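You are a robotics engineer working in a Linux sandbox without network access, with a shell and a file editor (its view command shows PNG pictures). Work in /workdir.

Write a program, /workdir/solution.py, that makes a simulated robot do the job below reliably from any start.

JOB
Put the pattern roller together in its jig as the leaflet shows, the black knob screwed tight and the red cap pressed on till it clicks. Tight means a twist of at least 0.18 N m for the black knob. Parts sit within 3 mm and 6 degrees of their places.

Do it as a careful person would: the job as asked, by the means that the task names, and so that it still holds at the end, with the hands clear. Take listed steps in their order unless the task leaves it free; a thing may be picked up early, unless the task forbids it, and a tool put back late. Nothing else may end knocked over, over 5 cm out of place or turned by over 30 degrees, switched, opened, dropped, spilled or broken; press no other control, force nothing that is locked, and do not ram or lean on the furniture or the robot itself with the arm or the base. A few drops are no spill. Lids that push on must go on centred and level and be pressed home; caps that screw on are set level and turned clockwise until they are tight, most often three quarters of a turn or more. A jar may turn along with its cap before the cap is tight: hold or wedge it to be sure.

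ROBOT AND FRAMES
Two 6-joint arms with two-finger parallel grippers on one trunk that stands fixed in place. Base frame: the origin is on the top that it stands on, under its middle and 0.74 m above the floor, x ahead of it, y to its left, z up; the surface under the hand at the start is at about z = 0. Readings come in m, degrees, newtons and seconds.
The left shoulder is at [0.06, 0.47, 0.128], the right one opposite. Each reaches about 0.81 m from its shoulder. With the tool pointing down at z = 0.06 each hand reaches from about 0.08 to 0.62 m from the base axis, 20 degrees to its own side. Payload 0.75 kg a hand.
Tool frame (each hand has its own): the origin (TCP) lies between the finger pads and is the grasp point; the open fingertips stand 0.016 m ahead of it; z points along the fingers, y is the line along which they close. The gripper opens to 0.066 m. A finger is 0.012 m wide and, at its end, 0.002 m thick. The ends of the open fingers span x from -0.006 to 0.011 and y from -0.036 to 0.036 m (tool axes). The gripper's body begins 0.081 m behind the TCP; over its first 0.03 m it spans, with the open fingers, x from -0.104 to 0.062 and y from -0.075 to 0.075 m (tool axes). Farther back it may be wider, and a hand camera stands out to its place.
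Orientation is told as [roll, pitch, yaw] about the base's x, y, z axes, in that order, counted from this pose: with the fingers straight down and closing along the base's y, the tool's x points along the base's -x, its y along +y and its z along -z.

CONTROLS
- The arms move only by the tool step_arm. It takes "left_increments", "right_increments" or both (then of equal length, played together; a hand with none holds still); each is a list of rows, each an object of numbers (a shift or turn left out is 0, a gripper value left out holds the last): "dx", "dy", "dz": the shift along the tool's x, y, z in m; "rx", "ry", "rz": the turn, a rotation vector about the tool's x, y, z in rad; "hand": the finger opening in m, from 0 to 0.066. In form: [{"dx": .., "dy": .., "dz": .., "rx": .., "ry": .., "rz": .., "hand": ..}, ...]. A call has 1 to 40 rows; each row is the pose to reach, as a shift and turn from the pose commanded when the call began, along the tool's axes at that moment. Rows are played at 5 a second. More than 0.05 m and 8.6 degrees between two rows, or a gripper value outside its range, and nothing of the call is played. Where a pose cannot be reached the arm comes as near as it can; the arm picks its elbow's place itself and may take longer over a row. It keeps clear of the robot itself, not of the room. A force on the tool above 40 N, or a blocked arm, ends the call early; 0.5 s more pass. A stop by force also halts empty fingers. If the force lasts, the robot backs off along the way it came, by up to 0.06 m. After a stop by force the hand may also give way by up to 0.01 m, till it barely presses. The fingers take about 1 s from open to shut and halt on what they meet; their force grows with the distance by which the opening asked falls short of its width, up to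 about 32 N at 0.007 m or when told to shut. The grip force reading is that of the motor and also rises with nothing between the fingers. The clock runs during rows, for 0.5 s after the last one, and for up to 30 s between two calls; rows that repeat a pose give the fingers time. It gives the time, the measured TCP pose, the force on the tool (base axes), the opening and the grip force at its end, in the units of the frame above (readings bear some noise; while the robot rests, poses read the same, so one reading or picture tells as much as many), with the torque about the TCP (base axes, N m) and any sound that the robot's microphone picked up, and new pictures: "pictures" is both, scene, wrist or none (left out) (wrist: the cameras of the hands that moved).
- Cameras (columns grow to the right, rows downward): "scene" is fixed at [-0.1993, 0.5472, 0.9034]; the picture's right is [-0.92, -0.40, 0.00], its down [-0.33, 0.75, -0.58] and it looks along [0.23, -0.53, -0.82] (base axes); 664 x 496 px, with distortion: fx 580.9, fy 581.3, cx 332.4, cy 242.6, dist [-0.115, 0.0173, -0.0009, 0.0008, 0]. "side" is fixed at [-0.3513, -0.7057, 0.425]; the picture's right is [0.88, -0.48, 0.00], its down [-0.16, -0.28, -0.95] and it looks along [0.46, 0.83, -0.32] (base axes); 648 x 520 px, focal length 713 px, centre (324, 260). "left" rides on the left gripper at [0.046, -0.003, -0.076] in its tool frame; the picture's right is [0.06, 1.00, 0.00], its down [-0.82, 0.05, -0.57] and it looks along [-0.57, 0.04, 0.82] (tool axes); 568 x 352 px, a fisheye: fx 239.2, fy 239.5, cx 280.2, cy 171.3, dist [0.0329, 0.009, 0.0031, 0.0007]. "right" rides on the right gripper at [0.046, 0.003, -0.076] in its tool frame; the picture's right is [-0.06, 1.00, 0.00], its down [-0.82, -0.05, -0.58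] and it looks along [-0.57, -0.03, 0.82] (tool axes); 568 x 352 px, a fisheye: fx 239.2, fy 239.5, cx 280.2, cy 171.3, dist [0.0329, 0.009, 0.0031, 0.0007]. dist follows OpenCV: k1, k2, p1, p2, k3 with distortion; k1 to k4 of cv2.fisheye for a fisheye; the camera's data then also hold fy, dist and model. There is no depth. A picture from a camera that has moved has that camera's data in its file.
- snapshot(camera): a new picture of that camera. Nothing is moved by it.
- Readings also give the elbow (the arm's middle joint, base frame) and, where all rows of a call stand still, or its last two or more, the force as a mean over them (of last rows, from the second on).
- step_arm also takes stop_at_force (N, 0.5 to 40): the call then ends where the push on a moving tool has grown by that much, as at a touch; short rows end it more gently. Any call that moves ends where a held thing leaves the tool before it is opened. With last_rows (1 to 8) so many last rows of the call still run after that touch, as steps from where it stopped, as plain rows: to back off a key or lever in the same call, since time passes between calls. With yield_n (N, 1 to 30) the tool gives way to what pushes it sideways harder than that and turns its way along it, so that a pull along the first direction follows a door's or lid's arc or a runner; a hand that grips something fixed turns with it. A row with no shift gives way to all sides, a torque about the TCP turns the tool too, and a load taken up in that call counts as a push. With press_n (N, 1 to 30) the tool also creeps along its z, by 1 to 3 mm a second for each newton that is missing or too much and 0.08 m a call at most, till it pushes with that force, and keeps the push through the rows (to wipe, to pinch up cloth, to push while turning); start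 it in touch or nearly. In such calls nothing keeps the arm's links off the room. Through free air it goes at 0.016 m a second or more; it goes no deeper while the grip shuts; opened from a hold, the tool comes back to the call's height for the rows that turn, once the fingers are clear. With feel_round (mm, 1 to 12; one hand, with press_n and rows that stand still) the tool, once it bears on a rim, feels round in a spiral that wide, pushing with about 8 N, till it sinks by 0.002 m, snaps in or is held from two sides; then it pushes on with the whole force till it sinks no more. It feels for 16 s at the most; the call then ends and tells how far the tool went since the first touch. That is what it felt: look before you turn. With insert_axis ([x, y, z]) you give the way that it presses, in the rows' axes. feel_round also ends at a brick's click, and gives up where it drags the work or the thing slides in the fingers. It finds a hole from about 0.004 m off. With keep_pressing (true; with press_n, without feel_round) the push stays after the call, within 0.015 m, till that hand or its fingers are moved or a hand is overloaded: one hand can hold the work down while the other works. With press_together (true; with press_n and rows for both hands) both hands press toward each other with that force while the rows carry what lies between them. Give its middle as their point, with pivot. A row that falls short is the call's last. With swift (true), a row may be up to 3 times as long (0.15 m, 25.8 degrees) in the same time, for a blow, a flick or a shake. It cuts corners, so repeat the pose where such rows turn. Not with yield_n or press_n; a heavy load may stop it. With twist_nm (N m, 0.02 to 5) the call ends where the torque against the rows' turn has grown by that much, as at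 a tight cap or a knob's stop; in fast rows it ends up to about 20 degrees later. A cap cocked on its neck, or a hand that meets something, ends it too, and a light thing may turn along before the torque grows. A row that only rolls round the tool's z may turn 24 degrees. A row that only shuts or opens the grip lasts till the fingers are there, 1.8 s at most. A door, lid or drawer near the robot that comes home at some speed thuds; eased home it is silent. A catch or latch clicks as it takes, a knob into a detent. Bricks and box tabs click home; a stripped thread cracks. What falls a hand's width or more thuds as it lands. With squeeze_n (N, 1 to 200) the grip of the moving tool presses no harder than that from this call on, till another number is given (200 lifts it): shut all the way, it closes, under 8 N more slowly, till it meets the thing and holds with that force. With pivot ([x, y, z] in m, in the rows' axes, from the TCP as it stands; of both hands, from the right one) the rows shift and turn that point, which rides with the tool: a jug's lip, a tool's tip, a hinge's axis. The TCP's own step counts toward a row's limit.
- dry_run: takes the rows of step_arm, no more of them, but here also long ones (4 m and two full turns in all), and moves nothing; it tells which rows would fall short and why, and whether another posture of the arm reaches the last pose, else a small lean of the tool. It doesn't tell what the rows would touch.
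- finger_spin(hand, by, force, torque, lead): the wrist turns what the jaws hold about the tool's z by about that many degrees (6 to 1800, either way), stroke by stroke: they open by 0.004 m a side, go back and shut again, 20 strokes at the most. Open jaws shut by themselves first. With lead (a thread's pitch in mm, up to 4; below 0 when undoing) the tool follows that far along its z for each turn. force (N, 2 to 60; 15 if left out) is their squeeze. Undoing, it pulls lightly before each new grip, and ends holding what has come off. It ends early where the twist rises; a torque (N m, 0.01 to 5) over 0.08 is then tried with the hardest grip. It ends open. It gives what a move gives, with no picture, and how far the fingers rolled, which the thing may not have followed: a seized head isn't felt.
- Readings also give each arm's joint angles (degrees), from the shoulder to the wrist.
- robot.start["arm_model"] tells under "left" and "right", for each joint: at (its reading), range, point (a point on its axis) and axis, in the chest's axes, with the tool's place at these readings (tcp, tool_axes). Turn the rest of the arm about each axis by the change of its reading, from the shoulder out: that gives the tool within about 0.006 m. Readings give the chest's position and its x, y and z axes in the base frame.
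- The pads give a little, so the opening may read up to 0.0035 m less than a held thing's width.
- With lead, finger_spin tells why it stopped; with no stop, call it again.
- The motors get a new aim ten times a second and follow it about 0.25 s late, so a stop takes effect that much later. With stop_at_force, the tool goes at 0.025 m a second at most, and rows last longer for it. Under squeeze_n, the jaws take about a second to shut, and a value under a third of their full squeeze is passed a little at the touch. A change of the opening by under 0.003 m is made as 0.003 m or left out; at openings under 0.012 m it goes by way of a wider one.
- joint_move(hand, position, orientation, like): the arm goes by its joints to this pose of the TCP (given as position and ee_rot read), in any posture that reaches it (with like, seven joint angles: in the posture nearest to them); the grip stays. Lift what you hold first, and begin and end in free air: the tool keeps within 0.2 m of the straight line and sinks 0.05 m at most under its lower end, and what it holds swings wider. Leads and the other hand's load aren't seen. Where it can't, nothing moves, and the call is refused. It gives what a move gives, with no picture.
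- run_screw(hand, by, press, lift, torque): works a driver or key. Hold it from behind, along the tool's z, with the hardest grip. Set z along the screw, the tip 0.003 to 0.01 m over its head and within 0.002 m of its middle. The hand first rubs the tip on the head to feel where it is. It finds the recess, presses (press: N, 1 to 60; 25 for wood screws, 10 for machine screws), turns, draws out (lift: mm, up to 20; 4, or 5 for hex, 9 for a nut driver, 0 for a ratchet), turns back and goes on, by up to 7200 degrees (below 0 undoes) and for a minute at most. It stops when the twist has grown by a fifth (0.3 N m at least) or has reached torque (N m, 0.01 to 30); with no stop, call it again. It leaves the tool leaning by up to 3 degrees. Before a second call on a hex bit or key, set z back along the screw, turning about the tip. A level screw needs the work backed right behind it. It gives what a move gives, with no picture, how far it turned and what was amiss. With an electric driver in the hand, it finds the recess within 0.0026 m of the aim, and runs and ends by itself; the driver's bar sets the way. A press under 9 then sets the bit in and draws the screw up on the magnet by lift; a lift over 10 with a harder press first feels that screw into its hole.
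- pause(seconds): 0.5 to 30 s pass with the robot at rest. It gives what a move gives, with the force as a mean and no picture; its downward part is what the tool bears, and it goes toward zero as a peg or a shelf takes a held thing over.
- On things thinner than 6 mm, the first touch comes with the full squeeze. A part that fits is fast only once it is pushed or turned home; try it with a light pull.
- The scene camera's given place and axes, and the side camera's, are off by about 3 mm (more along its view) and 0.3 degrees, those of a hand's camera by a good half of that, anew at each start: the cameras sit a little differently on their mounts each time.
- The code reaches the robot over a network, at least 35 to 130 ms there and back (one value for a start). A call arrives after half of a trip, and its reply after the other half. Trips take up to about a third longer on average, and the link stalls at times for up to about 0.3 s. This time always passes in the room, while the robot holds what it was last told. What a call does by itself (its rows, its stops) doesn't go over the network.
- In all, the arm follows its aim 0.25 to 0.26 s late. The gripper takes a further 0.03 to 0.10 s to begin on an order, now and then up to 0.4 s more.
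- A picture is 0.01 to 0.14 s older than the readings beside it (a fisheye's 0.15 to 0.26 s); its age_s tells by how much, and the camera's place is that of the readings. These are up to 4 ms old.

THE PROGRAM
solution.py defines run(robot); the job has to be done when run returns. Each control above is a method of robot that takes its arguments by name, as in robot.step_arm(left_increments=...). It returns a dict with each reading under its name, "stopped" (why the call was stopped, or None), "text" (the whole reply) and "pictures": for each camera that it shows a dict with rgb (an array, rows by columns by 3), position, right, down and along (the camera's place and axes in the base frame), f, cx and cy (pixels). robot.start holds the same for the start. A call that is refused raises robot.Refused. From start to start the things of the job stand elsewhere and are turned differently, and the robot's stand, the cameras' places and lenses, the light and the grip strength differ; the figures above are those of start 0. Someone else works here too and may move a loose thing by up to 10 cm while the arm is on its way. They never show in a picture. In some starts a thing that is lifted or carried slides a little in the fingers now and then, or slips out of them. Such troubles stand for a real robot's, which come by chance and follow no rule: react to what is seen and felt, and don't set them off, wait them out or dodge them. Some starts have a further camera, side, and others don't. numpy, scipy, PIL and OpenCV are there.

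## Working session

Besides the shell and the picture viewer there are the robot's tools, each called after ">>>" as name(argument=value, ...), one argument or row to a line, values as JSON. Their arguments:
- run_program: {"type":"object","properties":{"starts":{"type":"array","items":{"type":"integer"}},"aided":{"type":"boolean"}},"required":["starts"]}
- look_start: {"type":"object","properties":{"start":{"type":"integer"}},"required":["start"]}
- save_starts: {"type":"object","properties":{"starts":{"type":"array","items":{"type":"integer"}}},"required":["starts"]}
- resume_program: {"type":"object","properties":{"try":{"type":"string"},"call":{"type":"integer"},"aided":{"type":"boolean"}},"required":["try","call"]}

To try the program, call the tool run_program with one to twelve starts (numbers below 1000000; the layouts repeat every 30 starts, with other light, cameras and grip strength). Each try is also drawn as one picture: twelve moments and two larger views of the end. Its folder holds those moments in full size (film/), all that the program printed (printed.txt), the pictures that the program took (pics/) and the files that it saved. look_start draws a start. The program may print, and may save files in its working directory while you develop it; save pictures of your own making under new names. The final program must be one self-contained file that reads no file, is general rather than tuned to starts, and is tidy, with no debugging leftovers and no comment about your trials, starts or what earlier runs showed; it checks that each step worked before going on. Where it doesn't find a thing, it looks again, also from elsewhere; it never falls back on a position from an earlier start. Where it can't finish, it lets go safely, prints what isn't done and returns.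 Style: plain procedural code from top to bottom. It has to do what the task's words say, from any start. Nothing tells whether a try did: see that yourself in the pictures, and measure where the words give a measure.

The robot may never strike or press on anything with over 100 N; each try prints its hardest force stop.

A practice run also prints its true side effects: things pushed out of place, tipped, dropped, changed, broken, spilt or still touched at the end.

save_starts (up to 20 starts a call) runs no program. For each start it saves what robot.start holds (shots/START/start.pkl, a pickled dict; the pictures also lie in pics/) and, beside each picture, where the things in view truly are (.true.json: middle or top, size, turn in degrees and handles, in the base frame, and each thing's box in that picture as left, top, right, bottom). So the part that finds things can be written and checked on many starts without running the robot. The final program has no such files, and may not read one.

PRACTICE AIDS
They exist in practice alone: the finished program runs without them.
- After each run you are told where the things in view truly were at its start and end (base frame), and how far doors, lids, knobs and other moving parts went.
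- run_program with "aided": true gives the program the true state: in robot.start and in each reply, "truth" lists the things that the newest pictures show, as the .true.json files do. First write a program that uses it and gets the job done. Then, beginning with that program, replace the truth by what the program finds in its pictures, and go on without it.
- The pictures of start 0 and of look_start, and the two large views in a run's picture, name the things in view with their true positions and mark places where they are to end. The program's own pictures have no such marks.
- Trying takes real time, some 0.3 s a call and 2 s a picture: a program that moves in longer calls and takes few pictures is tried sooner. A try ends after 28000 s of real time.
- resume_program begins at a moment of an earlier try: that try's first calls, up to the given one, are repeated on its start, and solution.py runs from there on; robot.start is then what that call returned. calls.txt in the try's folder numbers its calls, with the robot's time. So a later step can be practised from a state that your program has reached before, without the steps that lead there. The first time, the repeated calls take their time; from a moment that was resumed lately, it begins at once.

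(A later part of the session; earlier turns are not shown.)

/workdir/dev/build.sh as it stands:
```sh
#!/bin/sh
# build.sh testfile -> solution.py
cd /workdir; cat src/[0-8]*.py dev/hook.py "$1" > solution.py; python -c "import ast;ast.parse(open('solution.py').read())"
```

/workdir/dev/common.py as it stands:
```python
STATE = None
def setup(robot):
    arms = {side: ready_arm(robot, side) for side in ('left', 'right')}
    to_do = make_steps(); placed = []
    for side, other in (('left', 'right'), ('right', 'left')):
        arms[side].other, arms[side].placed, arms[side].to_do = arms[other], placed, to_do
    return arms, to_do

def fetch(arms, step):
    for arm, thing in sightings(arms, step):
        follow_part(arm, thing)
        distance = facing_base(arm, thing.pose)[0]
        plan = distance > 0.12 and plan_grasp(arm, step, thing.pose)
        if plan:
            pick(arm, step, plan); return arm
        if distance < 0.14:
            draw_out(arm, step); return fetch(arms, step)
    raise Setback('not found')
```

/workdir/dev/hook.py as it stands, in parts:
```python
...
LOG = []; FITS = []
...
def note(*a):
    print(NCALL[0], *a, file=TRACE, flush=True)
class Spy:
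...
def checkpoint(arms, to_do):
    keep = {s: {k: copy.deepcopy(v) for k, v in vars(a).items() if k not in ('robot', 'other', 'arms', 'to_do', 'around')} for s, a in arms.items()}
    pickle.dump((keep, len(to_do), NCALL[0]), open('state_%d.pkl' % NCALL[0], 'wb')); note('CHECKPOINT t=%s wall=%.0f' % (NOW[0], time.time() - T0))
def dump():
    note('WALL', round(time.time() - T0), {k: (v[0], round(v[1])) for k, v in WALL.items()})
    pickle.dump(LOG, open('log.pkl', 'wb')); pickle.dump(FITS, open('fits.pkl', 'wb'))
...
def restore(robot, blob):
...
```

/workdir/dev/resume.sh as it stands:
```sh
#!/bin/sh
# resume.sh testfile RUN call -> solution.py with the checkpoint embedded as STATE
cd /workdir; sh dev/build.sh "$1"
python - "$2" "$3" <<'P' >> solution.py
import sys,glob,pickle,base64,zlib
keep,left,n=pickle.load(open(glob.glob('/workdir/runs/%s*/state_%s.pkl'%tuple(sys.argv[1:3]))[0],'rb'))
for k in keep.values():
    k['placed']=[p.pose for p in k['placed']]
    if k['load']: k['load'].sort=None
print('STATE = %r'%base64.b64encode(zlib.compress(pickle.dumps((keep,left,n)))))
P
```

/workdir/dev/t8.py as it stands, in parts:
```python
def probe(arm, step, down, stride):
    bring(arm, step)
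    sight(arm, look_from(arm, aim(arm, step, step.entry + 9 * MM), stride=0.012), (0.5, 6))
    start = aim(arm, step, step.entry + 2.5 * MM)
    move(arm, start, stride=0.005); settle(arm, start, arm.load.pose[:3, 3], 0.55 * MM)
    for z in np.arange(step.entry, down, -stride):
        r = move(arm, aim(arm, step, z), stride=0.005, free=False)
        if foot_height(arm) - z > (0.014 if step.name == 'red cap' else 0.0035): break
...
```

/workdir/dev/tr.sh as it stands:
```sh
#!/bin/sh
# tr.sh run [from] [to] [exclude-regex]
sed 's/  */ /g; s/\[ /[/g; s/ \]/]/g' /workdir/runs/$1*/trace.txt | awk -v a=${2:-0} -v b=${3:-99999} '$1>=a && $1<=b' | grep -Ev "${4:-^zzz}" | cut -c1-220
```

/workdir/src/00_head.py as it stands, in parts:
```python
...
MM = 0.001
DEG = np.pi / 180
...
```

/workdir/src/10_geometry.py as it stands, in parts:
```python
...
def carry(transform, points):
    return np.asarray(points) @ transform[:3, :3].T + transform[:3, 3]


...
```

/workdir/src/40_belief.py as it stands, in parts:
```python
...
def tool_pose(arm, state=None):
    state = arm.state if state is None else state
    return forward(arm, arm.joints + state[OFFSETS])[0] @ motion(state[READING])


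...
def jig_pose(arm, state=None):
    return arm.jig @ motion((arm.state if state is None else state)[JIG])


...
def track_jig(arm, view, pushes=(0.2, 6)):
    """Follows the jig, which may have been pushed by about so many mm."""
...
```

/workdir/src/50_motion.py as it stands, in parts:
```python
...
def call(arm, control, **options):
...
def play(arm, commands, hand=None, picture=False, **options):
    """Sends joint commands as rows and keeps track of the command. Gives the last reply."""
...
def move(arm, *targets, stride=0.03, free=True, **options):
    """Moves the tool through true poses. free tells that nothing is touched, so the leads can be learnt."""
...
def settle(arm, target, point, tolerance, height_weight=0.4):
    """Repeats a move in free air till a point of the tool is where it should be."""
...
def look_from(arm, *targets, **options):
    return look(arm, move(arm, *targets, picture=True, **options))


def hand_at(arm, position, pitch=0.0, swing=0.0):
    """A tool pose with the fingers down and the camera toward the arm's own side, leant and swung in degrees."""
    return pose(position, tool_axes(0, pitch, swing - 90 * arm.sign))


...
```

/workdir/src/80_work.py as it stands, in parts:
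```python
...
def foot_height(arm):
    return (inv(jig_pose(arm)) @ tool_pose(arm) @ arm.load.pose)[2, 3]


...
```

>>> resume_program(
  try="018_start0",
  call=293,
)

```text
start 0: the program ran to its end; ended at 894 s after 97 calls; force stops 0; side effects: none; picture: runs/019_start0/film.png
truly, at the start (base frame, m): blue wave ring middle [0.139, 0.207, 0.015], turned -95.0 degrees; orange diamond ring middle [0.051, 0.3, 0.015], turned -83.0 degrees; teal bubble ring middle [0.146, 0.292, 0.015], turned -71.0 degrees; red zigzag ring middle [0.044, 0.215, 0.015], turned -59.0 degrees; brass collar middle [0.079, 0.359, 0.012], turned 85.0 degrees; brass collar middle [0.129, 0.355, 0.012], turned 85.0 degrees; square core middle [0.145, -0.128, 0.036], turned -92.0 degrees; ink roller middle [0.143, -0.193, 0.044], turned -92.0 degrees; wooden grip middle [0.141, -0.258, 0.044], turned -92.0 degrees; side plate middle [0.019, -0.189, 0.019], turned -92.0 degrees; black knob middle [0.082, -0.231, 0.017], turned 88.0 degrees; red axle cap middle [0.084, -0.151, 0.016], turned 88.0 degrees; pattern roller leaflet middle [0.406, 0.001, 0.133], turned -92.0 degrees; roller frame middle [0.125, 0.03, 0.072], turned -90.0 degrees; roller jig middle [0.125, 0.03, 0.015], turned -90.0 degrees; teal t-shirt middle [0.509, 0.553, 0.03], its own corners (two of the hem, then the upper outer ends) [[0.543, 0.542, 0.002], [0.534, 0.484, 0.002], [0.553, 0.521, 0.023], [0.474, 0.553, 0.002]], the middle of its top edge [0.476, 0.49, 0.003], 21% lying open
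truly, at the end (base frame, m): blue wave ring middle [0.124, 0.086, 0.045], turned -90.0 degrees; orange diamond ring middle [0.124, 0.086, 0.059], turned -90.0 degrees; teal bubble ring middle [0.124, 0.086, 0.073], turned -90.0 degrees; red zigzag ring middle [0.124, 0.086, 0.087], turned -90.0 degrees; brass collar middle [0.125, 0.086, 0.098], turned 75.0 degrees; square core middle [0.124, 0.086, 0.066], turned -90.0 degrees; ink roller middle [0.124, 0.046, 0.067], turned -93.0 degrees; wooden grip middle [0.124, -0.029, 0.067], turned -92.0 degrees; side plate middle [0.124, 0.03, 0.106], turned -90.0 degrees; black knob middle [0.124, -0.028, 0.123], turned 129.0 degrees; red axle cap middle [0.125, 0.087, 0.117], turned 88.0 degrees; roller frame middle [0.125, 0.03, 0.072], turned -90.0 degrees; roller jig middle [0.125, 0.03, 0.015], turned -90.0 degrees; roller parts board middle [0.082, -0.192, 0.011], turned -92.0 degrees; ring board middle [0.094, 0.274, 0.004], turned -95.0 degrees; pattern roller leaflet middle [0.406, 0.001, 0.133], turned -92.0 degrees
```

```bash
cd /workdir && sh dev/tr.sh 019 0 999 'mv r F|mv l F' | grep -v -E '^(left_|chest|right_(elbow|joint))' | cut -c1-190;  grep -A28 SPIN runs/019*/trace.txt | grep -v -E '^(left_|chest|right_(elbow|joint))' | cut -c1-300
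```

```text
294 survey [('knob', [86, -236, 10], 0.94), ('red cap', [87, -156, 6], 0.94), ('side plate', [22, -196, 15], 0.82)]
295 dry every row is in reach
295 plan {'pitch': 0.0, 'swing': -0.391, 'gap': 0.048, 'yaw': 0.0}
296 part True 1.00/177 [21.8 -195.5 15.1 -0. 0. -0.7]
297 part True 1.00/169 [21.7 -195.3 15.1 -0. 0. -0.7]
302 load True ['0.97/144', '0.98/145'] [-0.7 -0.1 -3.4] up [0.2 0.4] yaw -90.0 gap 0.0352
303 load True ['0.96/142', '0.96/142'] [-0.6 -0.1 -3.4] up [0.1 0.2] yaw -90.0 gap 0.0352
303 jig True 1.00/34 [124.4 25. -0.4 0.1 0.1 1.1]
304 load True ['0.95/141', '0.96/142'] [-0.6 -0.1 -3.5] up [0. 0.2] yaw -90.0 gap 0.0352
304 jig True 1.00/33 [124.4 25. -0.4 0. 0.1 1.1]
310 mv r c [124.5 28. 130.7] miss [-0.3 0.5 -2.2] 0.2 F [0.8, 9.0, 0.0] foot [-0.3 0.5 116.3 0.1 0. -0.1]
311 mv r c [124.5 28. 127.7] miss [-0.6 0.2 -1.2] 0.1 F [1.6, 12.3, 1.8] foot [-0.6 0.3 114.3 0.1 0. 0.1]
312 mv r c [124.5 28.1 124.7] miss [-0.4 0.1 0.6] 0.1 F [0.7, -0.6, 0.8] foot [-0.5 0.2 113.1 0.1 0. -0.1]
313 mv r c [124.5 28.1 122.1] miss [-0.5 0.5 -0.5] 0.2 F [-0.5, 1.7, 2.2] foot [-0.5 0.5 109.4 0.2 0. 0.]
314 mv r c [124.5 28.1 113.6] miss [-0.3 0.7 0.6] 0.3 F [-0.1, 2.6, 3.8] foot [-0.2 0.8 102.1 0.3 0. 0.1]
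316 jig True 0.65/85 [124.7 24. -0.4 0.1 0.1 1.1]
316 PLACED side plate True 0.99/143 [-0.3 1.2 101.2 -0.6 -0.1 -0.]
316 CHECKPOINT t=592.3 wall=328
317 survey [('red cap', [87, -157, 5], 0.97), ('knob', [86, -238, 9], 0.95)]
318 dry every row is in reach
318 plan {'pitch': -10.0, 'swing': 0.0, 'gap': 0.03, 'yaw': -0.019}
319 part True 0.97/61 [87. -157.8 5.1 0.1 -0.1 -0.]
320 part True 0.97/61 [86.7 -158. 4.4 0.3 -0. -0.]
326 load True ['0.59/17', '0.97/28'] [-1.5 -0.1 8.9] up [-8.4 -0.3] yaw -90.2 gap 0.0168
326 CHECKPOINT t=611.7 wall=352
327 load True ['1.00/29', '1.00/29'] [-1.5 -0.1 9.] up [-8.4 -0.1] yaw -90.2 gap 0.0168
327 jig True 0.98/43 [124.9 24.5 -0.3 0. 0.1 1.]
328 load True ['0.86/25', '0.86/25'] [-1.4 -0.1 8.9] up [-8.5 -0.] yaw -90.3 gap 0.0168
328 jig True 1.00/36 [125.1 24.7 -0.3 0. 0.1 1.]
333 mv r c [124.2 80.2 143.7] miss [-0.5 0.1 -0.3] 0.2 F [2.0, 10.1, 1.1] foot [-0.6 57.2 118.7 0.2 0.1 0.2]
334 mv r c [124.2 80.2 142.2] miss [-1.1 -0.2 -0.1] 0.2 F [1.0, -0.1, 2.7] foot [-1.1 56.8 117.4 -0.1 -0. 0.1]
335 mv r c [124.2 80.2 140.7] miss [0.8 -0.7 -0.1] 0.3 F [1.3, 6.7, 0.2] foot [0.8 56.2 115.9 -0.2 0.1 -0.2]
336 mv r c [124.2 80.2 139.2] miss [0.2 -0.4 1.] 0.1 F [2.1, 8.9, 1.9] foot [0.2 56.7 115.5 0.1 -0. -0.1]
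337 mv r c [124.2 80.2 137.7] miss [-0.7 1. 0.9] 0.3 F [0.2, 1.0, 4.0] foot [-0.6 58.2 113.9 0.3 -0.1 0.]
338 mv r c [124.2 80.2 136.2] miss [-0.1 1.7 -0.8] 0.5 F [0.3, 3.8, 3.2] foot [-0.1 58.9 110.7 0.5 0.1 0.1]
339 mv r c [124.2 80.2 134.7] miss [-0.1 1.6 -0.4] 0.4 F [-1.0, 4.3, 2.3] foot [-0.1 58.8 109.6 0.4 0.1 0.1]
340 mv r c [124.2 80.2 133.2] miss [0. 1.4 1.] 0.6 F [-0.5, 8.3, -1.7] foot [-0. 58.6 109.5 0.3 0.2 -0.4]
341 mv r c [124.2 80.2 131.7] miss [0.2 1.8 2.2] 0.6 F [0.5, 12.3, 1.6] foot [0.2 58.9 109.2 0.4 0.1 -0.4]
342 mv r c [124.2 80.2 130.2] miss [0.2 1.6 2.2] 0.6 F [0.8, 12.7, 2.4] foot [0.2 58.9 107.7 0.5 0.1 -0.3]
343 mv r c [124.2 80.2 128.7] miss [0.1 1.7 3.3] 0.6 F [-0.6, -1.8, 5.9] foot [0.1 59. 107.3 0.6 0. -0.1]
344 mv r c [124.2 80.2 127.2] miss [0.2 1.9 4.8] 0.4 F [-0.6, -0.4, 8.1] foot [0.2 59.1 107.3 0.4 0.1 -0.1]
345 mv r c [124.2 80.2 125.7] miss [0.3 1.7 6.5] 0.8 F [1.4, 10.4, 4.4] foot [0.3 59.1 107.5 0.8 0. -0.1]
346 TEXT step_arm None ['heard: snap']
346 mv r c [124.2 80.2 124.2] miss [-0.3 2. 6.7] 0.9 F [-1.0, -5.7, 6.0] foot [-0.2 59.4 106.3 0.9 -0.1 0.]
347 mv r c [124.2 80.2 122.7] miss [-0.3 2.2 8.2] 0.9 F [1.7, 2.4, 13.1] foot [-0.2 59.6 106.3 0.9 -0.1 -0.]
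348 mv r c [124.2 80.2 121.2] miss [-0.3 2.2 9.7] 1.2 F [-1.3, -7.5, 8.9] foot [-0.2 59.8 106.3 1.2 -0.3 0.]
349 mv r c [124.2 80.2 119.7] miss [-0.1 2.3 11.2] 1.2 F [-1.3, -3.3, 11.4] foot [-0.1 59.8 106.2 1.2 -0.1 -0.]
350 mv r c [124.2 80.2 118.2] miss [0.1 2.7 12.5] 1.4 F [0.3, 0.6, 14.5] foot [0.1 60.3 106. 1.4 -0.1 -0.]
351 mv r c [124.2 80.2 116.7] miss [0.1 2.8 13.9] 1.6 F [-0.8, -1.3, 16.4] foot [0.2 60.5 105.9 1.6 -0.1 -0.1]
352 load True ['0.94/17', '0.94/17'] [-1.4 -0.1 8.9] up [-8.5 -0.] yaw -90.3 gap 0.0168
352 jig True 1.00/33 [125.1 25. -0.3 0. 0.1 0.9]
353 mv r c [124.2 80.5 131.1] miss [0.1 2. 0.1] 0.5 F [-1.9, -6.4, -1.3] foot [0.1 59.2 106.5 0.5 0. -0.]
355 jig True 0.78/39 [125.1 24.8 -0.3 0. 0.1 1.]
355 PLACED red cap True 0.93/43 [0.2 57.5 108.2 -0.4 -0.1 0.]
355 CHECKPOINT t=653.3 wall=475
356 survey [('knob', [85, -237, 10], 0.94)]
357 dry every row is in reach
357 plan {'pitch': 0.0, 'swing': 0.0, 'gap': 0.043, 'yaw': -0.017}
358 part True 0.94/122 [84.8 -237.2 9.3 -0. -0.1 -0.]
359 part True 0.85/111 [84.8 -237. 8.5 -0.1 -0. -0.]
367 load True ['0.55/48', '0.71/65'] [-6.1 -0.1 11.8] up [1.5 1.5] yaw -90.0 gap 0.0294
367 CHECKPOINT t=674.6 wall=500
368 load True ['0.66/60', '0.68/62'] [-6.1 -0.1 11.9] up [1.7 1.6] yaw -90.0 gap 0.0294
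368 jig True 0.99/80 [125. 24.8 -0.4 0. 0.1 0.8]
369 load True ['0.64/58', '0.64/58'] [-6.1 -0.1 11.8] up [1.7 1.6] yaw -90.0 gap 0.0294
369 jig True 0.91/71 [125. 24.9 -0.4 0. 0.1 0.8]
375 mv r c [126.8 -34.7 144.4] miss [-0.5 -1. -2.5] 0.2 F [1.9, 6.4, 0.6] foot [-0.5 -59.1 114.5 -0.2 0.1 0.1]
376 mv r c [126.8 -34.7 142.9] miss [0.4 0.4 2.4] 0.1 F [-1.2, -5.9, -2.8] foot [0.5 -57.7 117.9 -0.1 -0.1 -0.]
377 mv r c [126.8 -34.7 141.4] miss [-0.5 0.2 0.2] 0.2 F [0.1, 0.3, 3.1] foot [-0.6 -57.9 114.2 -0.2 0.1 0.]
378 mv r c [126.8 -34.7 139.9] miss [-0.1 0.7 1.5] 0.1 F [1.1, 4.9, 3.2] foot [0. -57.3 114. 0. -0.1 0.1]
379 mv r c [126.8 -34.7 138.4] miss [0.7 1.4 1.4] 0.4 F [1.0, 7.3, 1.8] foot [0.8 -56.4 112.4 0.3 -0.2 0.]
380 mv r c [126.8 -34.7 136.9] miss [0.7 1.8 2.7] 0.5 F [-0.2, 5.2, 8.2] foot [0.8 -56. 112.2 0.4 -0.2 0.1]
381 mv r c [126.8 -34.7 135.4] miss [0.6 1.7 4.2] 0.6 F [0.1, 1.0, 7.9] foot [0.6 -56. 112.2 0.6 -0.1 0.1]
381 CHECKPOINT t=694.7 wall=541
382 TEXT finger_spin None ['fingers rolled: 163.0', 'strokes: 5']
382 SPIN time_s: 760.8
385 TEXT finger_spin None ['fingers rolled: 162.0', 'strokes: 3']
385 SPIN time_s: 829.6
388 TEXT finger_spin None ['fingers rolled: 3.0', 'strokes: 3']
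388 SPIN time_s: 893.8
390 WALL 928 {'step_armP': (21, 92), 'dry_run': (3, 2), 'step_arm': (64, 176), 'finger_spin': (3, 376), 'snapshotP': (6, 12)}
382 SPIN time_s: 760.8
right_position: [0.121, -0.0358, 0.1387]
right_ee_rot: [-8.3, -3.2, -98.0]
right_contact_force: [0.0, 0.4, 0.5]
right_mean force: [-0.02, 0.22, 0.42]
right_torque: [-0.05, -0.04, -0.04]
right_finger_gap: 0.066
right_finger_force: 0.0
fingers rolled: 163.0
strokes: 5 0.10637785691676388
385 TEXT finger_spin None ['fingers rolled: 162.0', 'strokes: 3']
385 SPIN time_s: 829.6
right_position: [0.119, -0.0367, 0.1374]
right_ee_rot: [-8.3, -4.1, -97.3]
right_contact_force: [-0.6, -1.1, 0.7]
right_mean force: [0.22, -0.92, 0.38]
right_torque: [0.12, 0.01, -0.01]
right_finger_gap: 0.0658
right_finger_force: 0.1
fingers rolled: 162.0
strokes: 3 0.10510565651295913
388 TEXT finger_spin None ['fingers rolled: 3.0', 'strokes: 3']
388 SPIN time_s: 893.8
right_position: [0.1181, -0.0378, 0.1333]
right_ee_rot: [-9.5, -4.4, -98.0]
right_contact_force: [-0.4, -0.1, 0.2]
right_mean force: [0.04, 0.03, 0.6]
right_torque: [0.09, -0.14, -0.04]
right_finger_gap: 0.0658
right_finger_force: 0.0
fingers rolled: 3.0
strokes: 3 0.10060865312212534
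390 WALL 928 {'step_armP': (21, 92), 'dry_run': (3, 2), 'step_arm': (64, 176), 'finger_spin': (3, 376), 'snapshotP': (6, 12)}
```

```bash
cd /workdir && python dev/ov.py 019 3 1.8 320:cap 326:cap 355:cap 359:knob 367:knob 369:knob; cp dev/a.png dev/b.png; python dev/ov.py 019 2 1.1 383:x 386:x 389:x 390:x; python - <<'E'
import pickle
L=pickle.load(open('/workdir/runs/019_start0/log.pkl','rb'))
print(L[382][2]['text'][-700:]); print(L[382][2].keys()); print(L[346][2].keys(), L[346][2].get('heard'))
print(L[381][2]['text'][-600:])
E
```

```text
 [0.2, 0.3, 0.0]
left_mean force: [-0.3, 0.14, 0.09]
left_torque: [-0.01, 0.02, 0.01]
left_finger_gap: 0.0359
left_finger_force: 0.0
left_joint angles: [45.9, -30.9, 0.0, 119.3, 2.7, 90.7, -41.8]
left_elbow: [-0.0121, 0.544, 0.416]
right_position: [0.121, -0.0358, 0.1387]
right_ee_rot: [-8.3, -3.2, -98.0]
right_contact_force: [0.0, 0.4, 0.5]
right_mean force: [-0.02, 0.22, 0.42]
right_torque: [-0.05, -0.04, -0.04]
right_finger_gap: 0.066
right_finger_force: 0.0
right_joint angles: [78.3, 19.3, 0.0, 81.3, 8.2, 83.1, 175.2]
right_elbow: [0.0909, -0.3181, 0.391]
chest position: [0.0, -0.0002, 0.128]
chest axes: [[1.0, 0.0, 0.0], [0.0, 1.0, 0.0], [0.0, 0.0, 1.0]]
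fingers rolled: 163.0
strokes: 5
dict_keys(['stopped', 'text', 'time_s', 'left_position', 'left_ee_rot', 'left_contact_force', 'left_mean force', 'left_torque', 'left_finger_gap', 'left_finger_force', 'left_joint angles', 'left_elbow', 'right_position', 'right_ee_rot', 'right_contact_force', 'right_mean force', 'right_torque', 'right_finger_gap', 'right_finger_force', 'right_joint angles', 'right_elbow', 'chest position', 'chest axes', 'fingers rolled', 'strokes', 'pictures'])
dict_keys(['stopped', 'text', 'time_s', 'left_position', 'left_ee_rot', 'left_contact_force', 'left_torque', 'left_finger_gap', 'left_finger_force', 'left_joint angles', 'left_elbow', 'right_position', 'right_ee_rot', 'right_contact_force', 'right_torque', 'right_finger_gap', 'right_finger_force', 'right_joint angles', 'right_elbow', "right joints allow a turn about the tool's z of", 'chest position', 'chest axes', 'heard', 'pictures']) snap
finger_gap: 0.0359
left_finger_force: 0.0
left_joint angles: [45.9, -30.9, 0.0, 119.3, 2.7, 90.7, -41.8]
left_elbow: [-0.0121, 0.544, 0.416]
right_position: [0.1243, -0.0359, 0.1444]
right_ee_rot: [7.7, 1.2, 85.9]
right_contact_force: [0.1, 1.0, 7.9]
right_torque: [-0.1, -0.21, 0.03]
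right_finger_gap: 0.0294
right_finger_force: 32.0
right_joint angles: [78.2, 18.2, 0.0, 81.8, 7.5, 82.3, -8.8]
right_elbow: [0.0911, -0.323, 0.3941]
right joints allow a turn about the tool's z of: [180.0, -160.0]
chest position: [0.0, -0.0002, 0.128]
chest axes: [[1.0, 0.0, 0.0], [0.0, 1.0, 0.0], [0.0, 0.0, 1.0]]
```

View /workdir/dev/b.png

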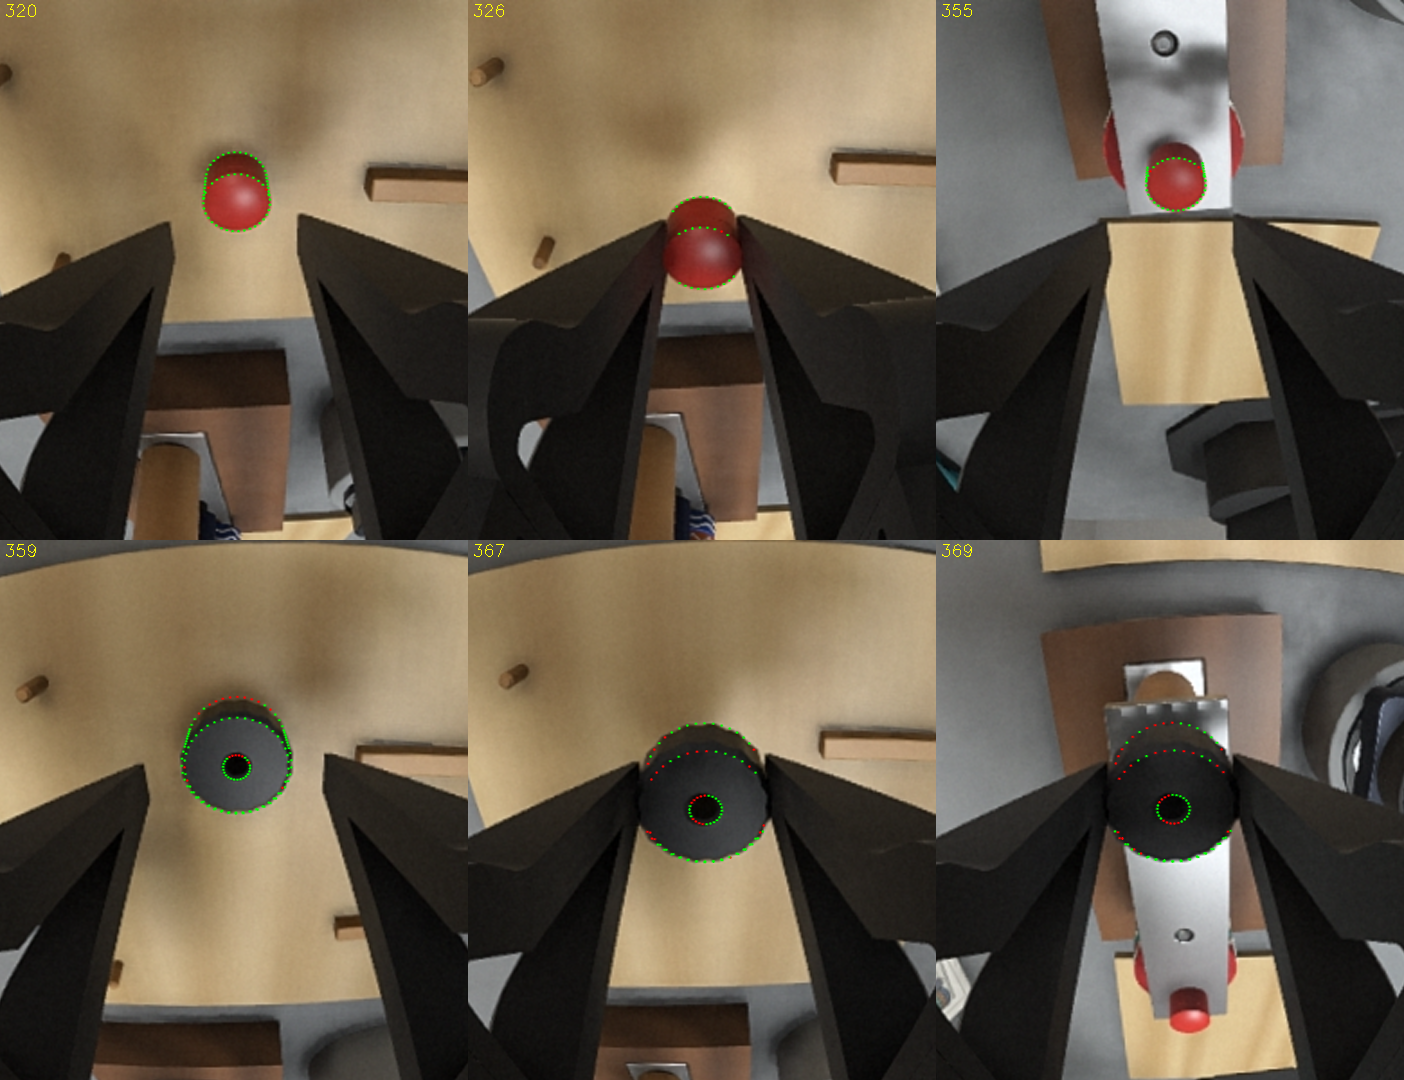

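View /workdir/dev/a.png

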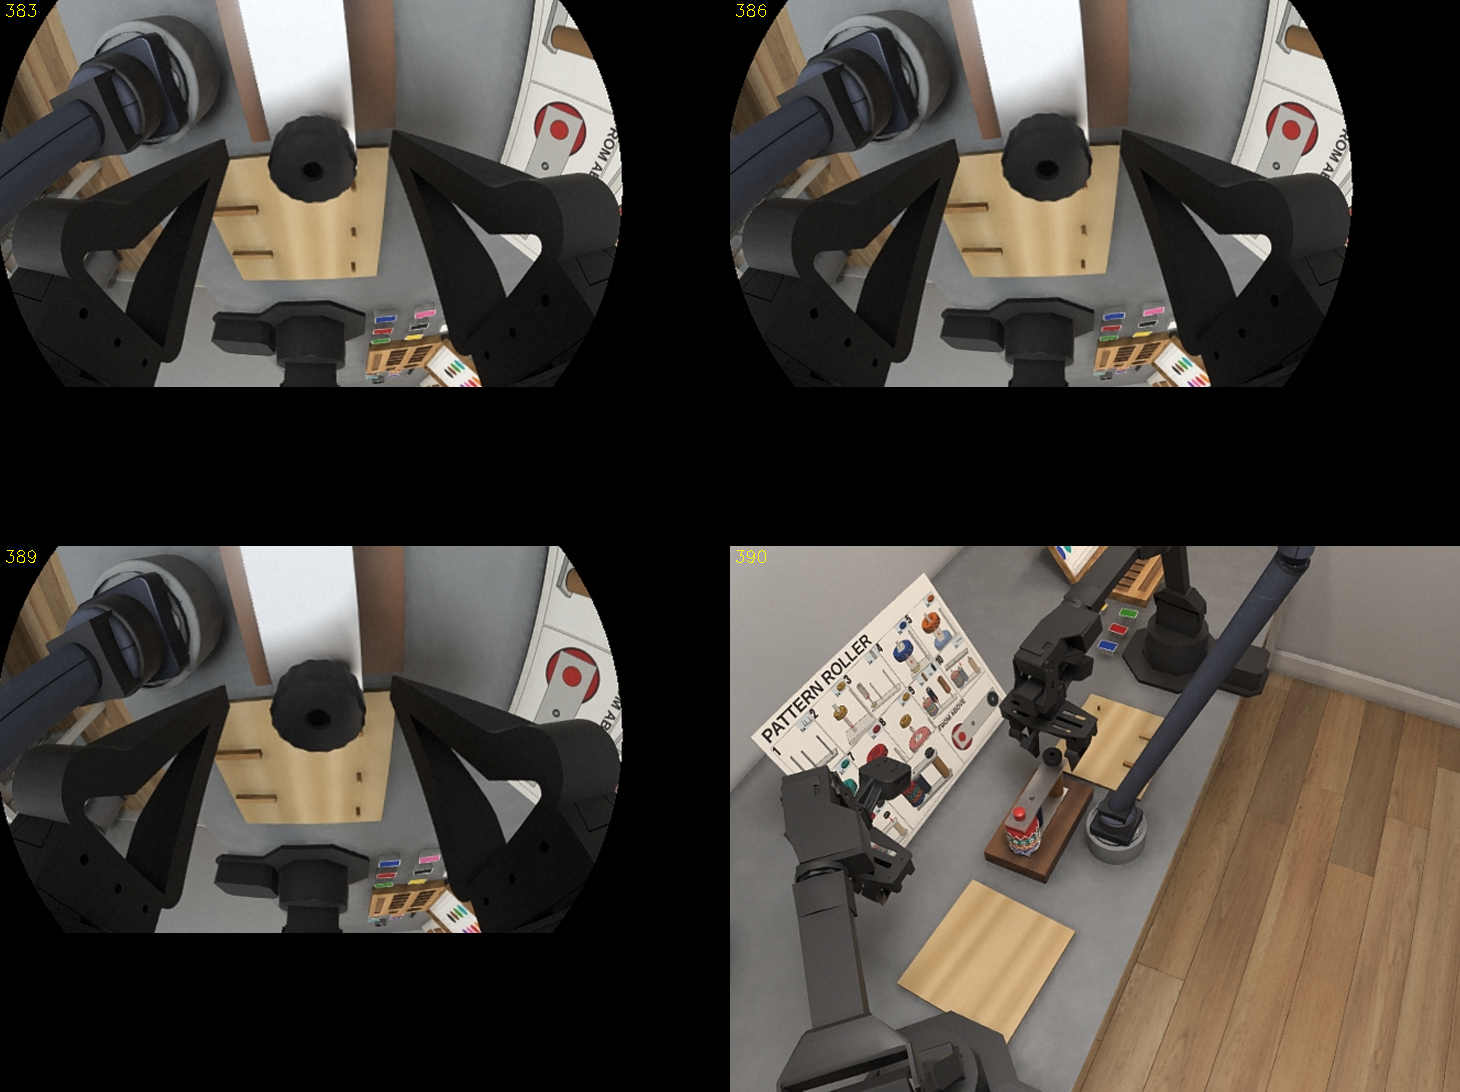

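```bash
cd /workdir && for r in 013_start0 015_start0 015_start49 018 019; do echo == $r; sh dev/tr.sh $r | grep -E "STEP|plan|load" | awk '/STEP/{n=0; print; next} /plan/{print $1,$3,$4,$5,$6; n=0; next} {if (n++<2) print}' | sed 's/load True//' | cut -c1-130 | head -36; done; sh dev/tr.sh 019 318 327; sh dev/tr.sh 019 358 368
```

```text
== 013_start0
2 STEP collar
12 {'pitch': 0.0, 'swing': 15.0,
31 {'pitch': 24.0, 'swing': 0.0,
38  ['0.88/68', '0.91/70'] [0. -0. 4.2] up [23. 0.] yaw 89.9 gap 0.0219
39  ['0.80/61', '0.84/64'] [-0.1 -0. 4.5] up [22.8 0.1] yaw 90.0 gap 0.0219
58 STEP core
66 {'pitch': -17.0, 'swing': -0.461,
69 {'pitch': -17.0, 'swing': -0.239,
75  ['1.00/73', '1.00/74'] [10.2 -0.1 35.2] up [-16.5 0.] yaw -89.2 gap 0.0168
76  ['0.97/71', '0.97/71'] [10.2 -0.2 35.3] up [-16.6 0.] yaw -89.0 gap 0.0168
100 STEP blue ring
104 {'pitch': 0.0, 'swing': -4.26,
107 {'pitch': 0.0, 'swing': -4.934,
113  ['0.94/105', '0.96/107'] [-0.2 -0. 4.] up [0. -0.2] yaw 90.2 gap 0.0501
114  ['0.93/104', '0.94/105'] [-0.2 -0. 3.9] up [0. -0.1] yaw 90.3 gap 0.0501
130 STEP orange ring
133 {'pitch': 0.0, 'swing': 7.679,
136 {'pitch': 0.0, 'swing': 7.359,
144  ['0.98/110', '0.96/108'] [-0.8 0. 4.1] up [0.4 0.1] yaw 89.8 gap 0.0501
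145  ['0.91/102', '0.90/101'] [-0.8 0. 4.1] up [0.6 0.2] yaw 89.9 gap 0.0501
159 STEP teal ring
162 {'pitch': 0.0, 'swing': 17.646,
165 {'pitch': 0.0, 'swing': 18.821,
171  ['0.96/107', '0.95/106'] [-0.4 -0. 3.5] up [0.4 -0.] yaw 89.1 gap 0.0501
172  ['0.88/98', '0.87/97'] [-0.4 -0. 3.6] up [0.4 0.] yaw 89.2 gap 0.0501
184 STEP red ring
187 {'pitch': 0.0, 'swing': 30.819,
190 {'pitch': 0.0, 'swing': 30.579,
197  ['0.95/104', '0.95/104'] [0.7 0. 4.] up [0.3 -0.1] yaw 89.7 gap 0.0501
198  ['0.85/93', '0.84/92'] [0.8 0. 4.] up [0.5 -0.] yaw 89.8 gap 0.0501
208 STEP collar
253 {'pitch': 30.0, 'swing': 15.0,
== 015_start0
2 STEP collar
9 {'pitch': 10.0, 'swing': 22.597,
18  ['0.68/53', '0.79/63'] [-0.8 0.1 6.4] up [11.6 -0.1] yaw 112.3 gap 0.0223
19  ['0.85/67', '0.92/72'] [-0.3 -0. 5.7] up [10.8 -0.1] yaw 112.1 gap 0.0223
39 STEP core
46 {'pitch': -17.0, 'swing': -1.823,
56  ['0.93/68', '0.93/68'] [10.9 -0.1 35.] up [-17.6 0.1] yaw -90.1 gap 0.0168
57  ['0.81/59', '0.88/64'] [11. -0.1 34.9] up [-17.5 0.1] yaw -90.3 gap 0.0168
79 STEP blue ring
82 {'pitch': 0.0, 'swing': -3.093,
89  ['0.95/105', '0.95/105'] [0.6 -0. 3.9] up [0.1 -0.2] yaw 89.7 gap 0.0501
90  ['0.95/106', '0.98/109'] [0.5 0. 4.] up [0.3 -0.2] yaw 89.9 gap 0.0501
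108 STEP orange ring
110 {'pitch': 0.0, 'swing': 7.75,
117  ['0.98/109', '0.97/108'] [-0.8 0. 3.4] up [0.6 -0.] yaw 90.3 gap 0.0501
118  ['0.91/101', '0.91/101'] [-0.8 -0. 3.4] up [0.7 0.] yaw 90.3 gap 0.0501
137 STEP teal ring
139 {'pitch': 0.0, 'swing': 18.743,
150  ['0.95/106', '0.95/106'] [-0.4 -0. 3.6] up [0.2 -0.2] yaw 89.6 gap 0.0501
151  ['0.88/99', '0.90/101'] [-0.4 0. 3.7] up [0.2 -0.2] yaw 89.7 gap 0.0501
162 STEP red ring
164 {'pitch': 0.0, 'swing': 29.804,
174  ['0.92/103', '0.92/103'] [-0.6 0. 3.6] up [0.4 -0.2] yaw 89.6 gap 0.0501
175  ['0.91/102', '0.90/101'] [-0.6 0. 3.6] up [0.6 -0.2] yaw 89.5 gap 0.0501
187 STEP collar
204 {'pitch': 0.0, 'swing': 0.0,
211 {'pitch': 0.0, 'swing': 0.0,
218 None   
== 015_start49
2 STEP collar
9 {'pitch': 0.0, 'swing': 31.538,
18  ['0.80/59', '0.93/71'] [-4.2 -0. 8.] up [3.1 0.7] yaw 121.5 gap 0.0219
19  ['0.69/53', '0.71/55'] [-4.6 0. 8.9] up [1.8 0.9] yaw 121.5 gap 0.0219
42 STEP core
49 {'pitch': -17.0, 'swing': -20.012,
57  ['0.95/69', '0.95/69'] [9.8 -0.1 34.5] up [-16.5 0.1] yaw 180.0 gap 0.0168
58  ['0.96/70', '0.96/70'] [9.9 -0.2 34.5] up [-16.5 0.1] yaw -180.0 gap 0.0168
80 STEP blue ring
83 {'pitch': 0.0, 'swing': -3.221,
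92  ['0.90/101', '0.90/101'] [0.3 -0. 4.1] up [-1. 0.3] yaw 89.4 gap 0.0501
93  ['0.92/103', '0.93/104'] [0.3 -0.1 4.2] up [-1. 0.4] yaw 89.2 gap 0.0501
== 018
187 STEP collar
213 {'pitch': 10.0, 'swing': 9.954,
220  ['0.59/44', '0.71/56'] [-3. -0.1 5.9] up [13.9 1.8] yaw 100.4 gap 0.0228
221  ['0.70/55', '0.83/62'] [-2.9 -0.1 5.6] up [14.2 2.] yaw 100.4 gap 0.0228
234 STEP grip
237 {'pitch': 0.0, 'swing': 0.0,
245  ['0.85/105', '0.83/104'] [-1.9 0.3 47.8] up [0.3 -0.3] yaw -89.7 gap 0.0258
246  ['0.76/94', '0.81/100'] [-2.2 0.4 47.5] up [0.7 -0.5] yaw -89.7 gap 0.0258
264 STEP ink roller
266 {'pitch': -10.0, 'swing': 0.0,
273  ['0.84/110', '0.85/111'] [6. 0.1 45.5] up [-9.3 -0.3] yaw -89.8 gap 0.0239
274  ['0.62/82', '0.85/114'] [6.4 -0. 48.6] up [-9.6 -0.1] yaw -90.2 gap 0.0239
293 STEP side plate
295 {'pitch': 0.0, 'swing': -0.478,
303  ['0.97/145', '0.97/145'] [-0.5 -0.1 1.8] up [0.1 -0.1] yaw -89.9 gap 0.0352
== 019
295 {'pitch': 0.0, 'swing': -0.391,
302  ['0.97/144', '0.98/145'] [-0.7 -0.1 -3.4] up [0.2 0.4] yaw -90.0 gap 0.0352
303  ['0.96/142', '0.96/142'] [-0.6 -0.1 -3.4] up [0.1 0.2] yaw -90.0 gap 0.0352
318 {'pitch': -10.0, 'swing': 0.0,
326  ['0.59/17', '0.97/28'] [-1.5 -0.1 8.9] up [-8.4 -0.3] yaw -90.2 gap 0.0168
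327  ['1.00/29', '1.00/29'] [-1.5 -0.1 9.] up [-8.4 -0.1] yaw -90.2 gap 0.0168
357 {'pitch': 0.0, 'swing': 0.0,
367  ['0.55/48', '0.71/65'] [-6.1 -0.1 11.8] up [1.5 1.5] yaw -90.0 gap 0.0294
368  ['0.66/60', '0.68/62'] [-6.1 -0.1 11.9] up [1.7 1.6] yaw -90.0 gap 0.0294
318 dry every row is in reach
318 plan {'pitch': -10.0, 'swing': 0.0, 'gap': 0.03, 'yaw': -0.019}
319 mv r F [87.4 -156.4 80.9] miss [-0.3 0.8 1.5] 0.5 F [1.5, 0.6, 2.5] 
319 part True 0.97/61 [87. -157.8 5.1 0.1 -0.1 -0.]
320 mv r F [87. -156.9 50.2] miss [0.3 0. 0.3] 0.2 F [0.9, 0.9, 2.4] 
320 part True 0.97/61 [86.7 -158. 4.4 0.3 -0. -0.]
321 mv r F [86.9 -157.4 43.] miss [0.2 -0.2 -0.8] 0.3 F [1.1, -0.4, 1.5] 
322 mv r F [86.9 -157.4 31.] miss [-0.4 0.1 -1.5] 0.1 F [1.1, 1.6, 1.0] 
323 mv r F [86.9 -157.4 29.] miss [0.7 0.8 0.7] 0.2 F [-0.5, 1.5, 0.9] 
324 mv r F [86.9 -157.4 29.] miss [0.6 0.3 0.3] 0.4 F [-1.0, 1.4, 1.2] 
326 mv r F [87.3 -157.4 64.] miss [2.2 0.6 -1.] 0.6 F [0.6, 0.5, -3.9] 
326 load True ['0.59/17', '0.97/28'] [-1.5 -0.1 8.9] up [-8.4 -0.3] yaw -90.2 gap 0.0168
326 CHECKPOINT t=611.7 wall=352
327 mv r F [123.8 79.2 169.6] miss [-0.7 -0.6 -3.4] 0.3 F [-0.9, -10.2, -4.1] foot [-0.7 56.3 141.6 -0.1 -0. 0.3]
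327 load True ['1.00/29', '1.00/29'] [-1.5 -0.1 9.] up [-8.4 -0.1] yaw -90.2 gap 0.0168
327 jig True 0.98/43 [124.9 24.5 -0.3 0. 0.1 1.]
358 mv r F [85. -237.1 88.7] miss [-2. -0.8 -1.2] 0.3 F [0.7, 0.1, 2.9] 
358 part True 0.94/122 [84.8 -237.2 9.3 -0. -0.1 -0.]
359 mv r F [84.8 -237.2 57.3] miss [-0. -0.6 1.] 0.2 F [-0.5, 0.0, 2.0] 
359 part True 0.85/111 [84.8 -237. 8.5 -0.1 -0. -0.]
360 mv r F [84.8 -237.2 46.] miss [1.5 0.5 0.9] 0.2 F [-1.5, 0.9, 2.2] 
361 mv r F [84.8 -237.2 46.] miss [0.8 1.6 2.1] 0.7 F [1.3, 4.2, -0.4] 
362 mv r F [84.8 -237.2 46.] miss [0.2 -0.5 -0.1] 0.3 F [-0.5, 0.1, 1.9] 
363 mv r F [84.8 -237.2 33.] miss [0.4 -0.1 -0.1] 0.2 F [0.2, 1.3, 2.8] 
364 mv r F [84.8 -237.2 31.] miss [-0.5 0.5 -0.7] 0.3 F [0.1, 0.7, 2.6] 
365 mv r F [84.8 -237.2 31.] miss [0.3 0. -0.] 0.1 F [0.8, -0.2, -3.7] 
367 mv r F [85.1 -236.1 67.1] miss [0.3 -1.3 0.6] 0.2 F [0.7, -0.3, -3.8] 
367 load True ['0.55/48', '0.71/65'] [-6.1 -0.1 11.8] up [1.5 1.5] yaw -90.0 gap 0.0294
367 CHECKPOINT t=674.6 wall=500
368 mv r F [127.1 -34.8 172.4] miss [1.4 -0.1 -2.3] 0.1 F [-1.6, -6.6, -2.0] foot [1.4 -58.2 142.7 -0. -0.1 -0.]
368 load True ['0.66/60', '0.68/62'] [-6.1 -0.1 11.9] up [1.7 1.6] yaw -90.0 gap 0.0294
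368 jig True 0.99/80 [125. 24.8 -0.4 0. 0.1 0.8]
```

```bash
cd /workdir && cat > dev/t9.py <<'E'
def tru(r, names=('black knob', 'roller jig', 'red axle cap')):
    t = r.get('truth', []); t = t['things'] if isinstance(t, dict) else t
    return [(x['name'][-4:], x['centre'], x['yaw'], x['tilt']) for x in t if x['name'] in names]
_sf = set_fingers
def set_fingers(arm, gap, rows=5, **o):
    if gap == 0 and not arm.load and PROBE[0]:
        r = play(arm, [arm.command] * 2, picture=True); note('BEFORE', tool_pose(arm)[:3, 3] * 1000, tru(r))
        r = _sf(arm, gap, rows, picture=True); note('AFTER', tool_pose(arm)[:3, 3] * 1000, tru(r)); return r
    return _sf(arm, gap, rows, **o)
PROBE = [True]
def rolled(arm, angle): return arm.command + np.r_[0, 0, 0, 0, 0, angle * DEG]
def run(robot):
    robot = Spy(robot)
    try:
        arms, to_do = restore(robot, STATE)
        step = to_do[0]; arm = fetch(arms, step); PROBE[0] = False
        note('LIFTED', tool_pose(arm)[:3, 3] * 1000, tru(LOG[-1][2]))
        probe(arm, step, 0.105, 0.0015)
        r = play(arm, [arm.command] * 2, picture=True); note('SET', tool_pose(arm)[:3, 3] * 1000, foot_height(arm), tru(r))
        opening, arm.load = arm.load.opening, None
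        set_fingers(arm, 0.042)
        def over(z, swing): 
            t = hand_at(arm, (0, 0, 0), 0, swing); t[:3, 3] = carry(jig_pose(arm), (0, step.y, z + 0.016)); return t
        v = look_from(arm, over(0.14, 0)); track_jig(arm, v); note('UP', tru(LOG[-1][2]))
        move(arm, over(0.118, 0), stride=0.01); settle(arm, over(0.118, 0), (0, 0, 0), 0.6 * MM, 1.0)
        checkpoint(arms, to_do)
        for a in (-90, 90, 150): note('DRY', a, call(arm, 'dry_run', right_increments=[{'rz': x * DEG} for x in np.linspace(0, a, 7)[1:]])['text'][:300])
        play(arm, [rolled(arm, -60)])
        for stroke in range(9):
            set_fingers(arm, 0, 5)
            for k in range(3):
                r = play(arm, [rolled(arm, 40)] + [rolled(arm, 40)] * 2, picture=k == 2)
                lag = (arm.command - arm.joints)[5] / DEG
                note('TURN', stroke, 'lag %.1f' % lag, r['right_torque'], r['right_contact_force'], arm.gap, tool_pose(arm)[:3, 3] * 1000, tru(r) if k == 2 else '')
                if abs(r['right_torque'][2]) > 0.3: return
            set_fingers(arm, 0.042, 3)
            play(arm, [rolled(arm, -120)])
    except Setback as e:
        note('SETBACK', e); print('setback', e)
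    finally:
        dump()
E
sed -n '1,/^def run/p' dev/t8.py | head -n -1 > /tmp/p.py; cat dev/common.py /tmp/p.py dev/t9.py > /tmp/t.py; sh dev/resume.sh /tmp/t.py 019 355
```

```text
(no output)
```

>>> resume_program(
  try="019_start0",
  call=355,
  aided=true,
)

```text
start 0: the program ran to its end; ended at 822 s after 87 calls; force stops 0; side effects: none; picture: runs/020_start0/film.png
truly, at the start (base frame, m): blue wave ring middle [0.139, 0.207, 0.015], turned -95.0 degrees; orange diamond ring middle [0.051, 0.3, 0.015], turned -83.0 degrees; teal bubble ring middle [0.146, 0.292, 0.015], turned -71.0 degrees; red zigzag ring middle [0.044, 0.215, 0.015], turned -59.0 degrees; brass collar middle [0.079, 0.359, 0.012], turned 85.0 degrees; brass collar middle [0.129, 0.355, 0.012], turned 85.0 degrees; square core middle [0.145, -0.128, 0.036], turned -92.0 degrees; ink roller middle [0.143, -0.193, 0.044], turned -92.0 degrees; wooden grip middle [0.141, -0.258, 0.044], turned -92.0 degrees; side plate middle [0.019, -0.189, 0.019], turned -92.0 degrees; black knob middle [0.082, -0.231, 0.017], turned 88.0 degrees; red axle cap middle [0.084, -0.151, 0.016], turned 88.0 degrees; pattern roller leaflet middle [0.406, 0.001, 0.133], turned -92.0 degrees; roller frame middle [0.125, 0.03, 0.072], turned -90.0 degrees; roller jig middle [0.125, 0.03, 0.015], turned -90.0 degrees; teal t-shirt middle [0.509, 0.553, 0.03], its own corners (two of the hem, then the upper outer ends) [[0.543, 0.542, 0.002], [0.534, 0.484, 0.002], [0.553, 0.521, 0.023], [0.474, 0.553, 0.002]], the middle of its top edge [0.476, 0.49, 0.003], 21% lying open
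truly, at the end (base frame, m): blue wave ring middle [0.126, 0.086, 0.045], turned -90.0 degrees; orange diamond ring middle [0.126, 0.086, 0.059], turned -90.0 degrees; teal bubble ring middle [0.126, 0.086, 0.073], turned -90.0 degrees; red zigzag ring middle [0.126, 0.086, 0.087], turned -90.0 degrees; brass collar middle [0.126, 0.086, 0.098], turned 76.0 degrees; ink roller middle [0.126, 0.046, 0.067], turned -93.0 degrees; wooden grip middle [0.126, -0.029, 0.067], turned -93.0 degrees; side plate middle [0.125, 0.029, 0.106], turned -90.0 degrees; black knob middle [0.126, -0.029, 0.121], turned 92.0 degrees; red axle cap middle [0.126, 0.086, 0.117], turned 88.0 degrees; roller frame middle [0.126, 0.029, 0.072], turned -90.0 degrees; roller jig middle [0.125, 0.029, 0.015], turned -90.0 degrees; roller parts board middle [0.082, -0.192, 0.011], turned -92.0 degrees; ring board middle [0.094, 0.274, 0.004], turned -95.0 degrees; pattern roller leaflet middle [0.406, 0.001, 0.133], turned -92.0 degrees; large blue pan middle [0.197, -0.432, 0.008], turned -88.0 degrees
```

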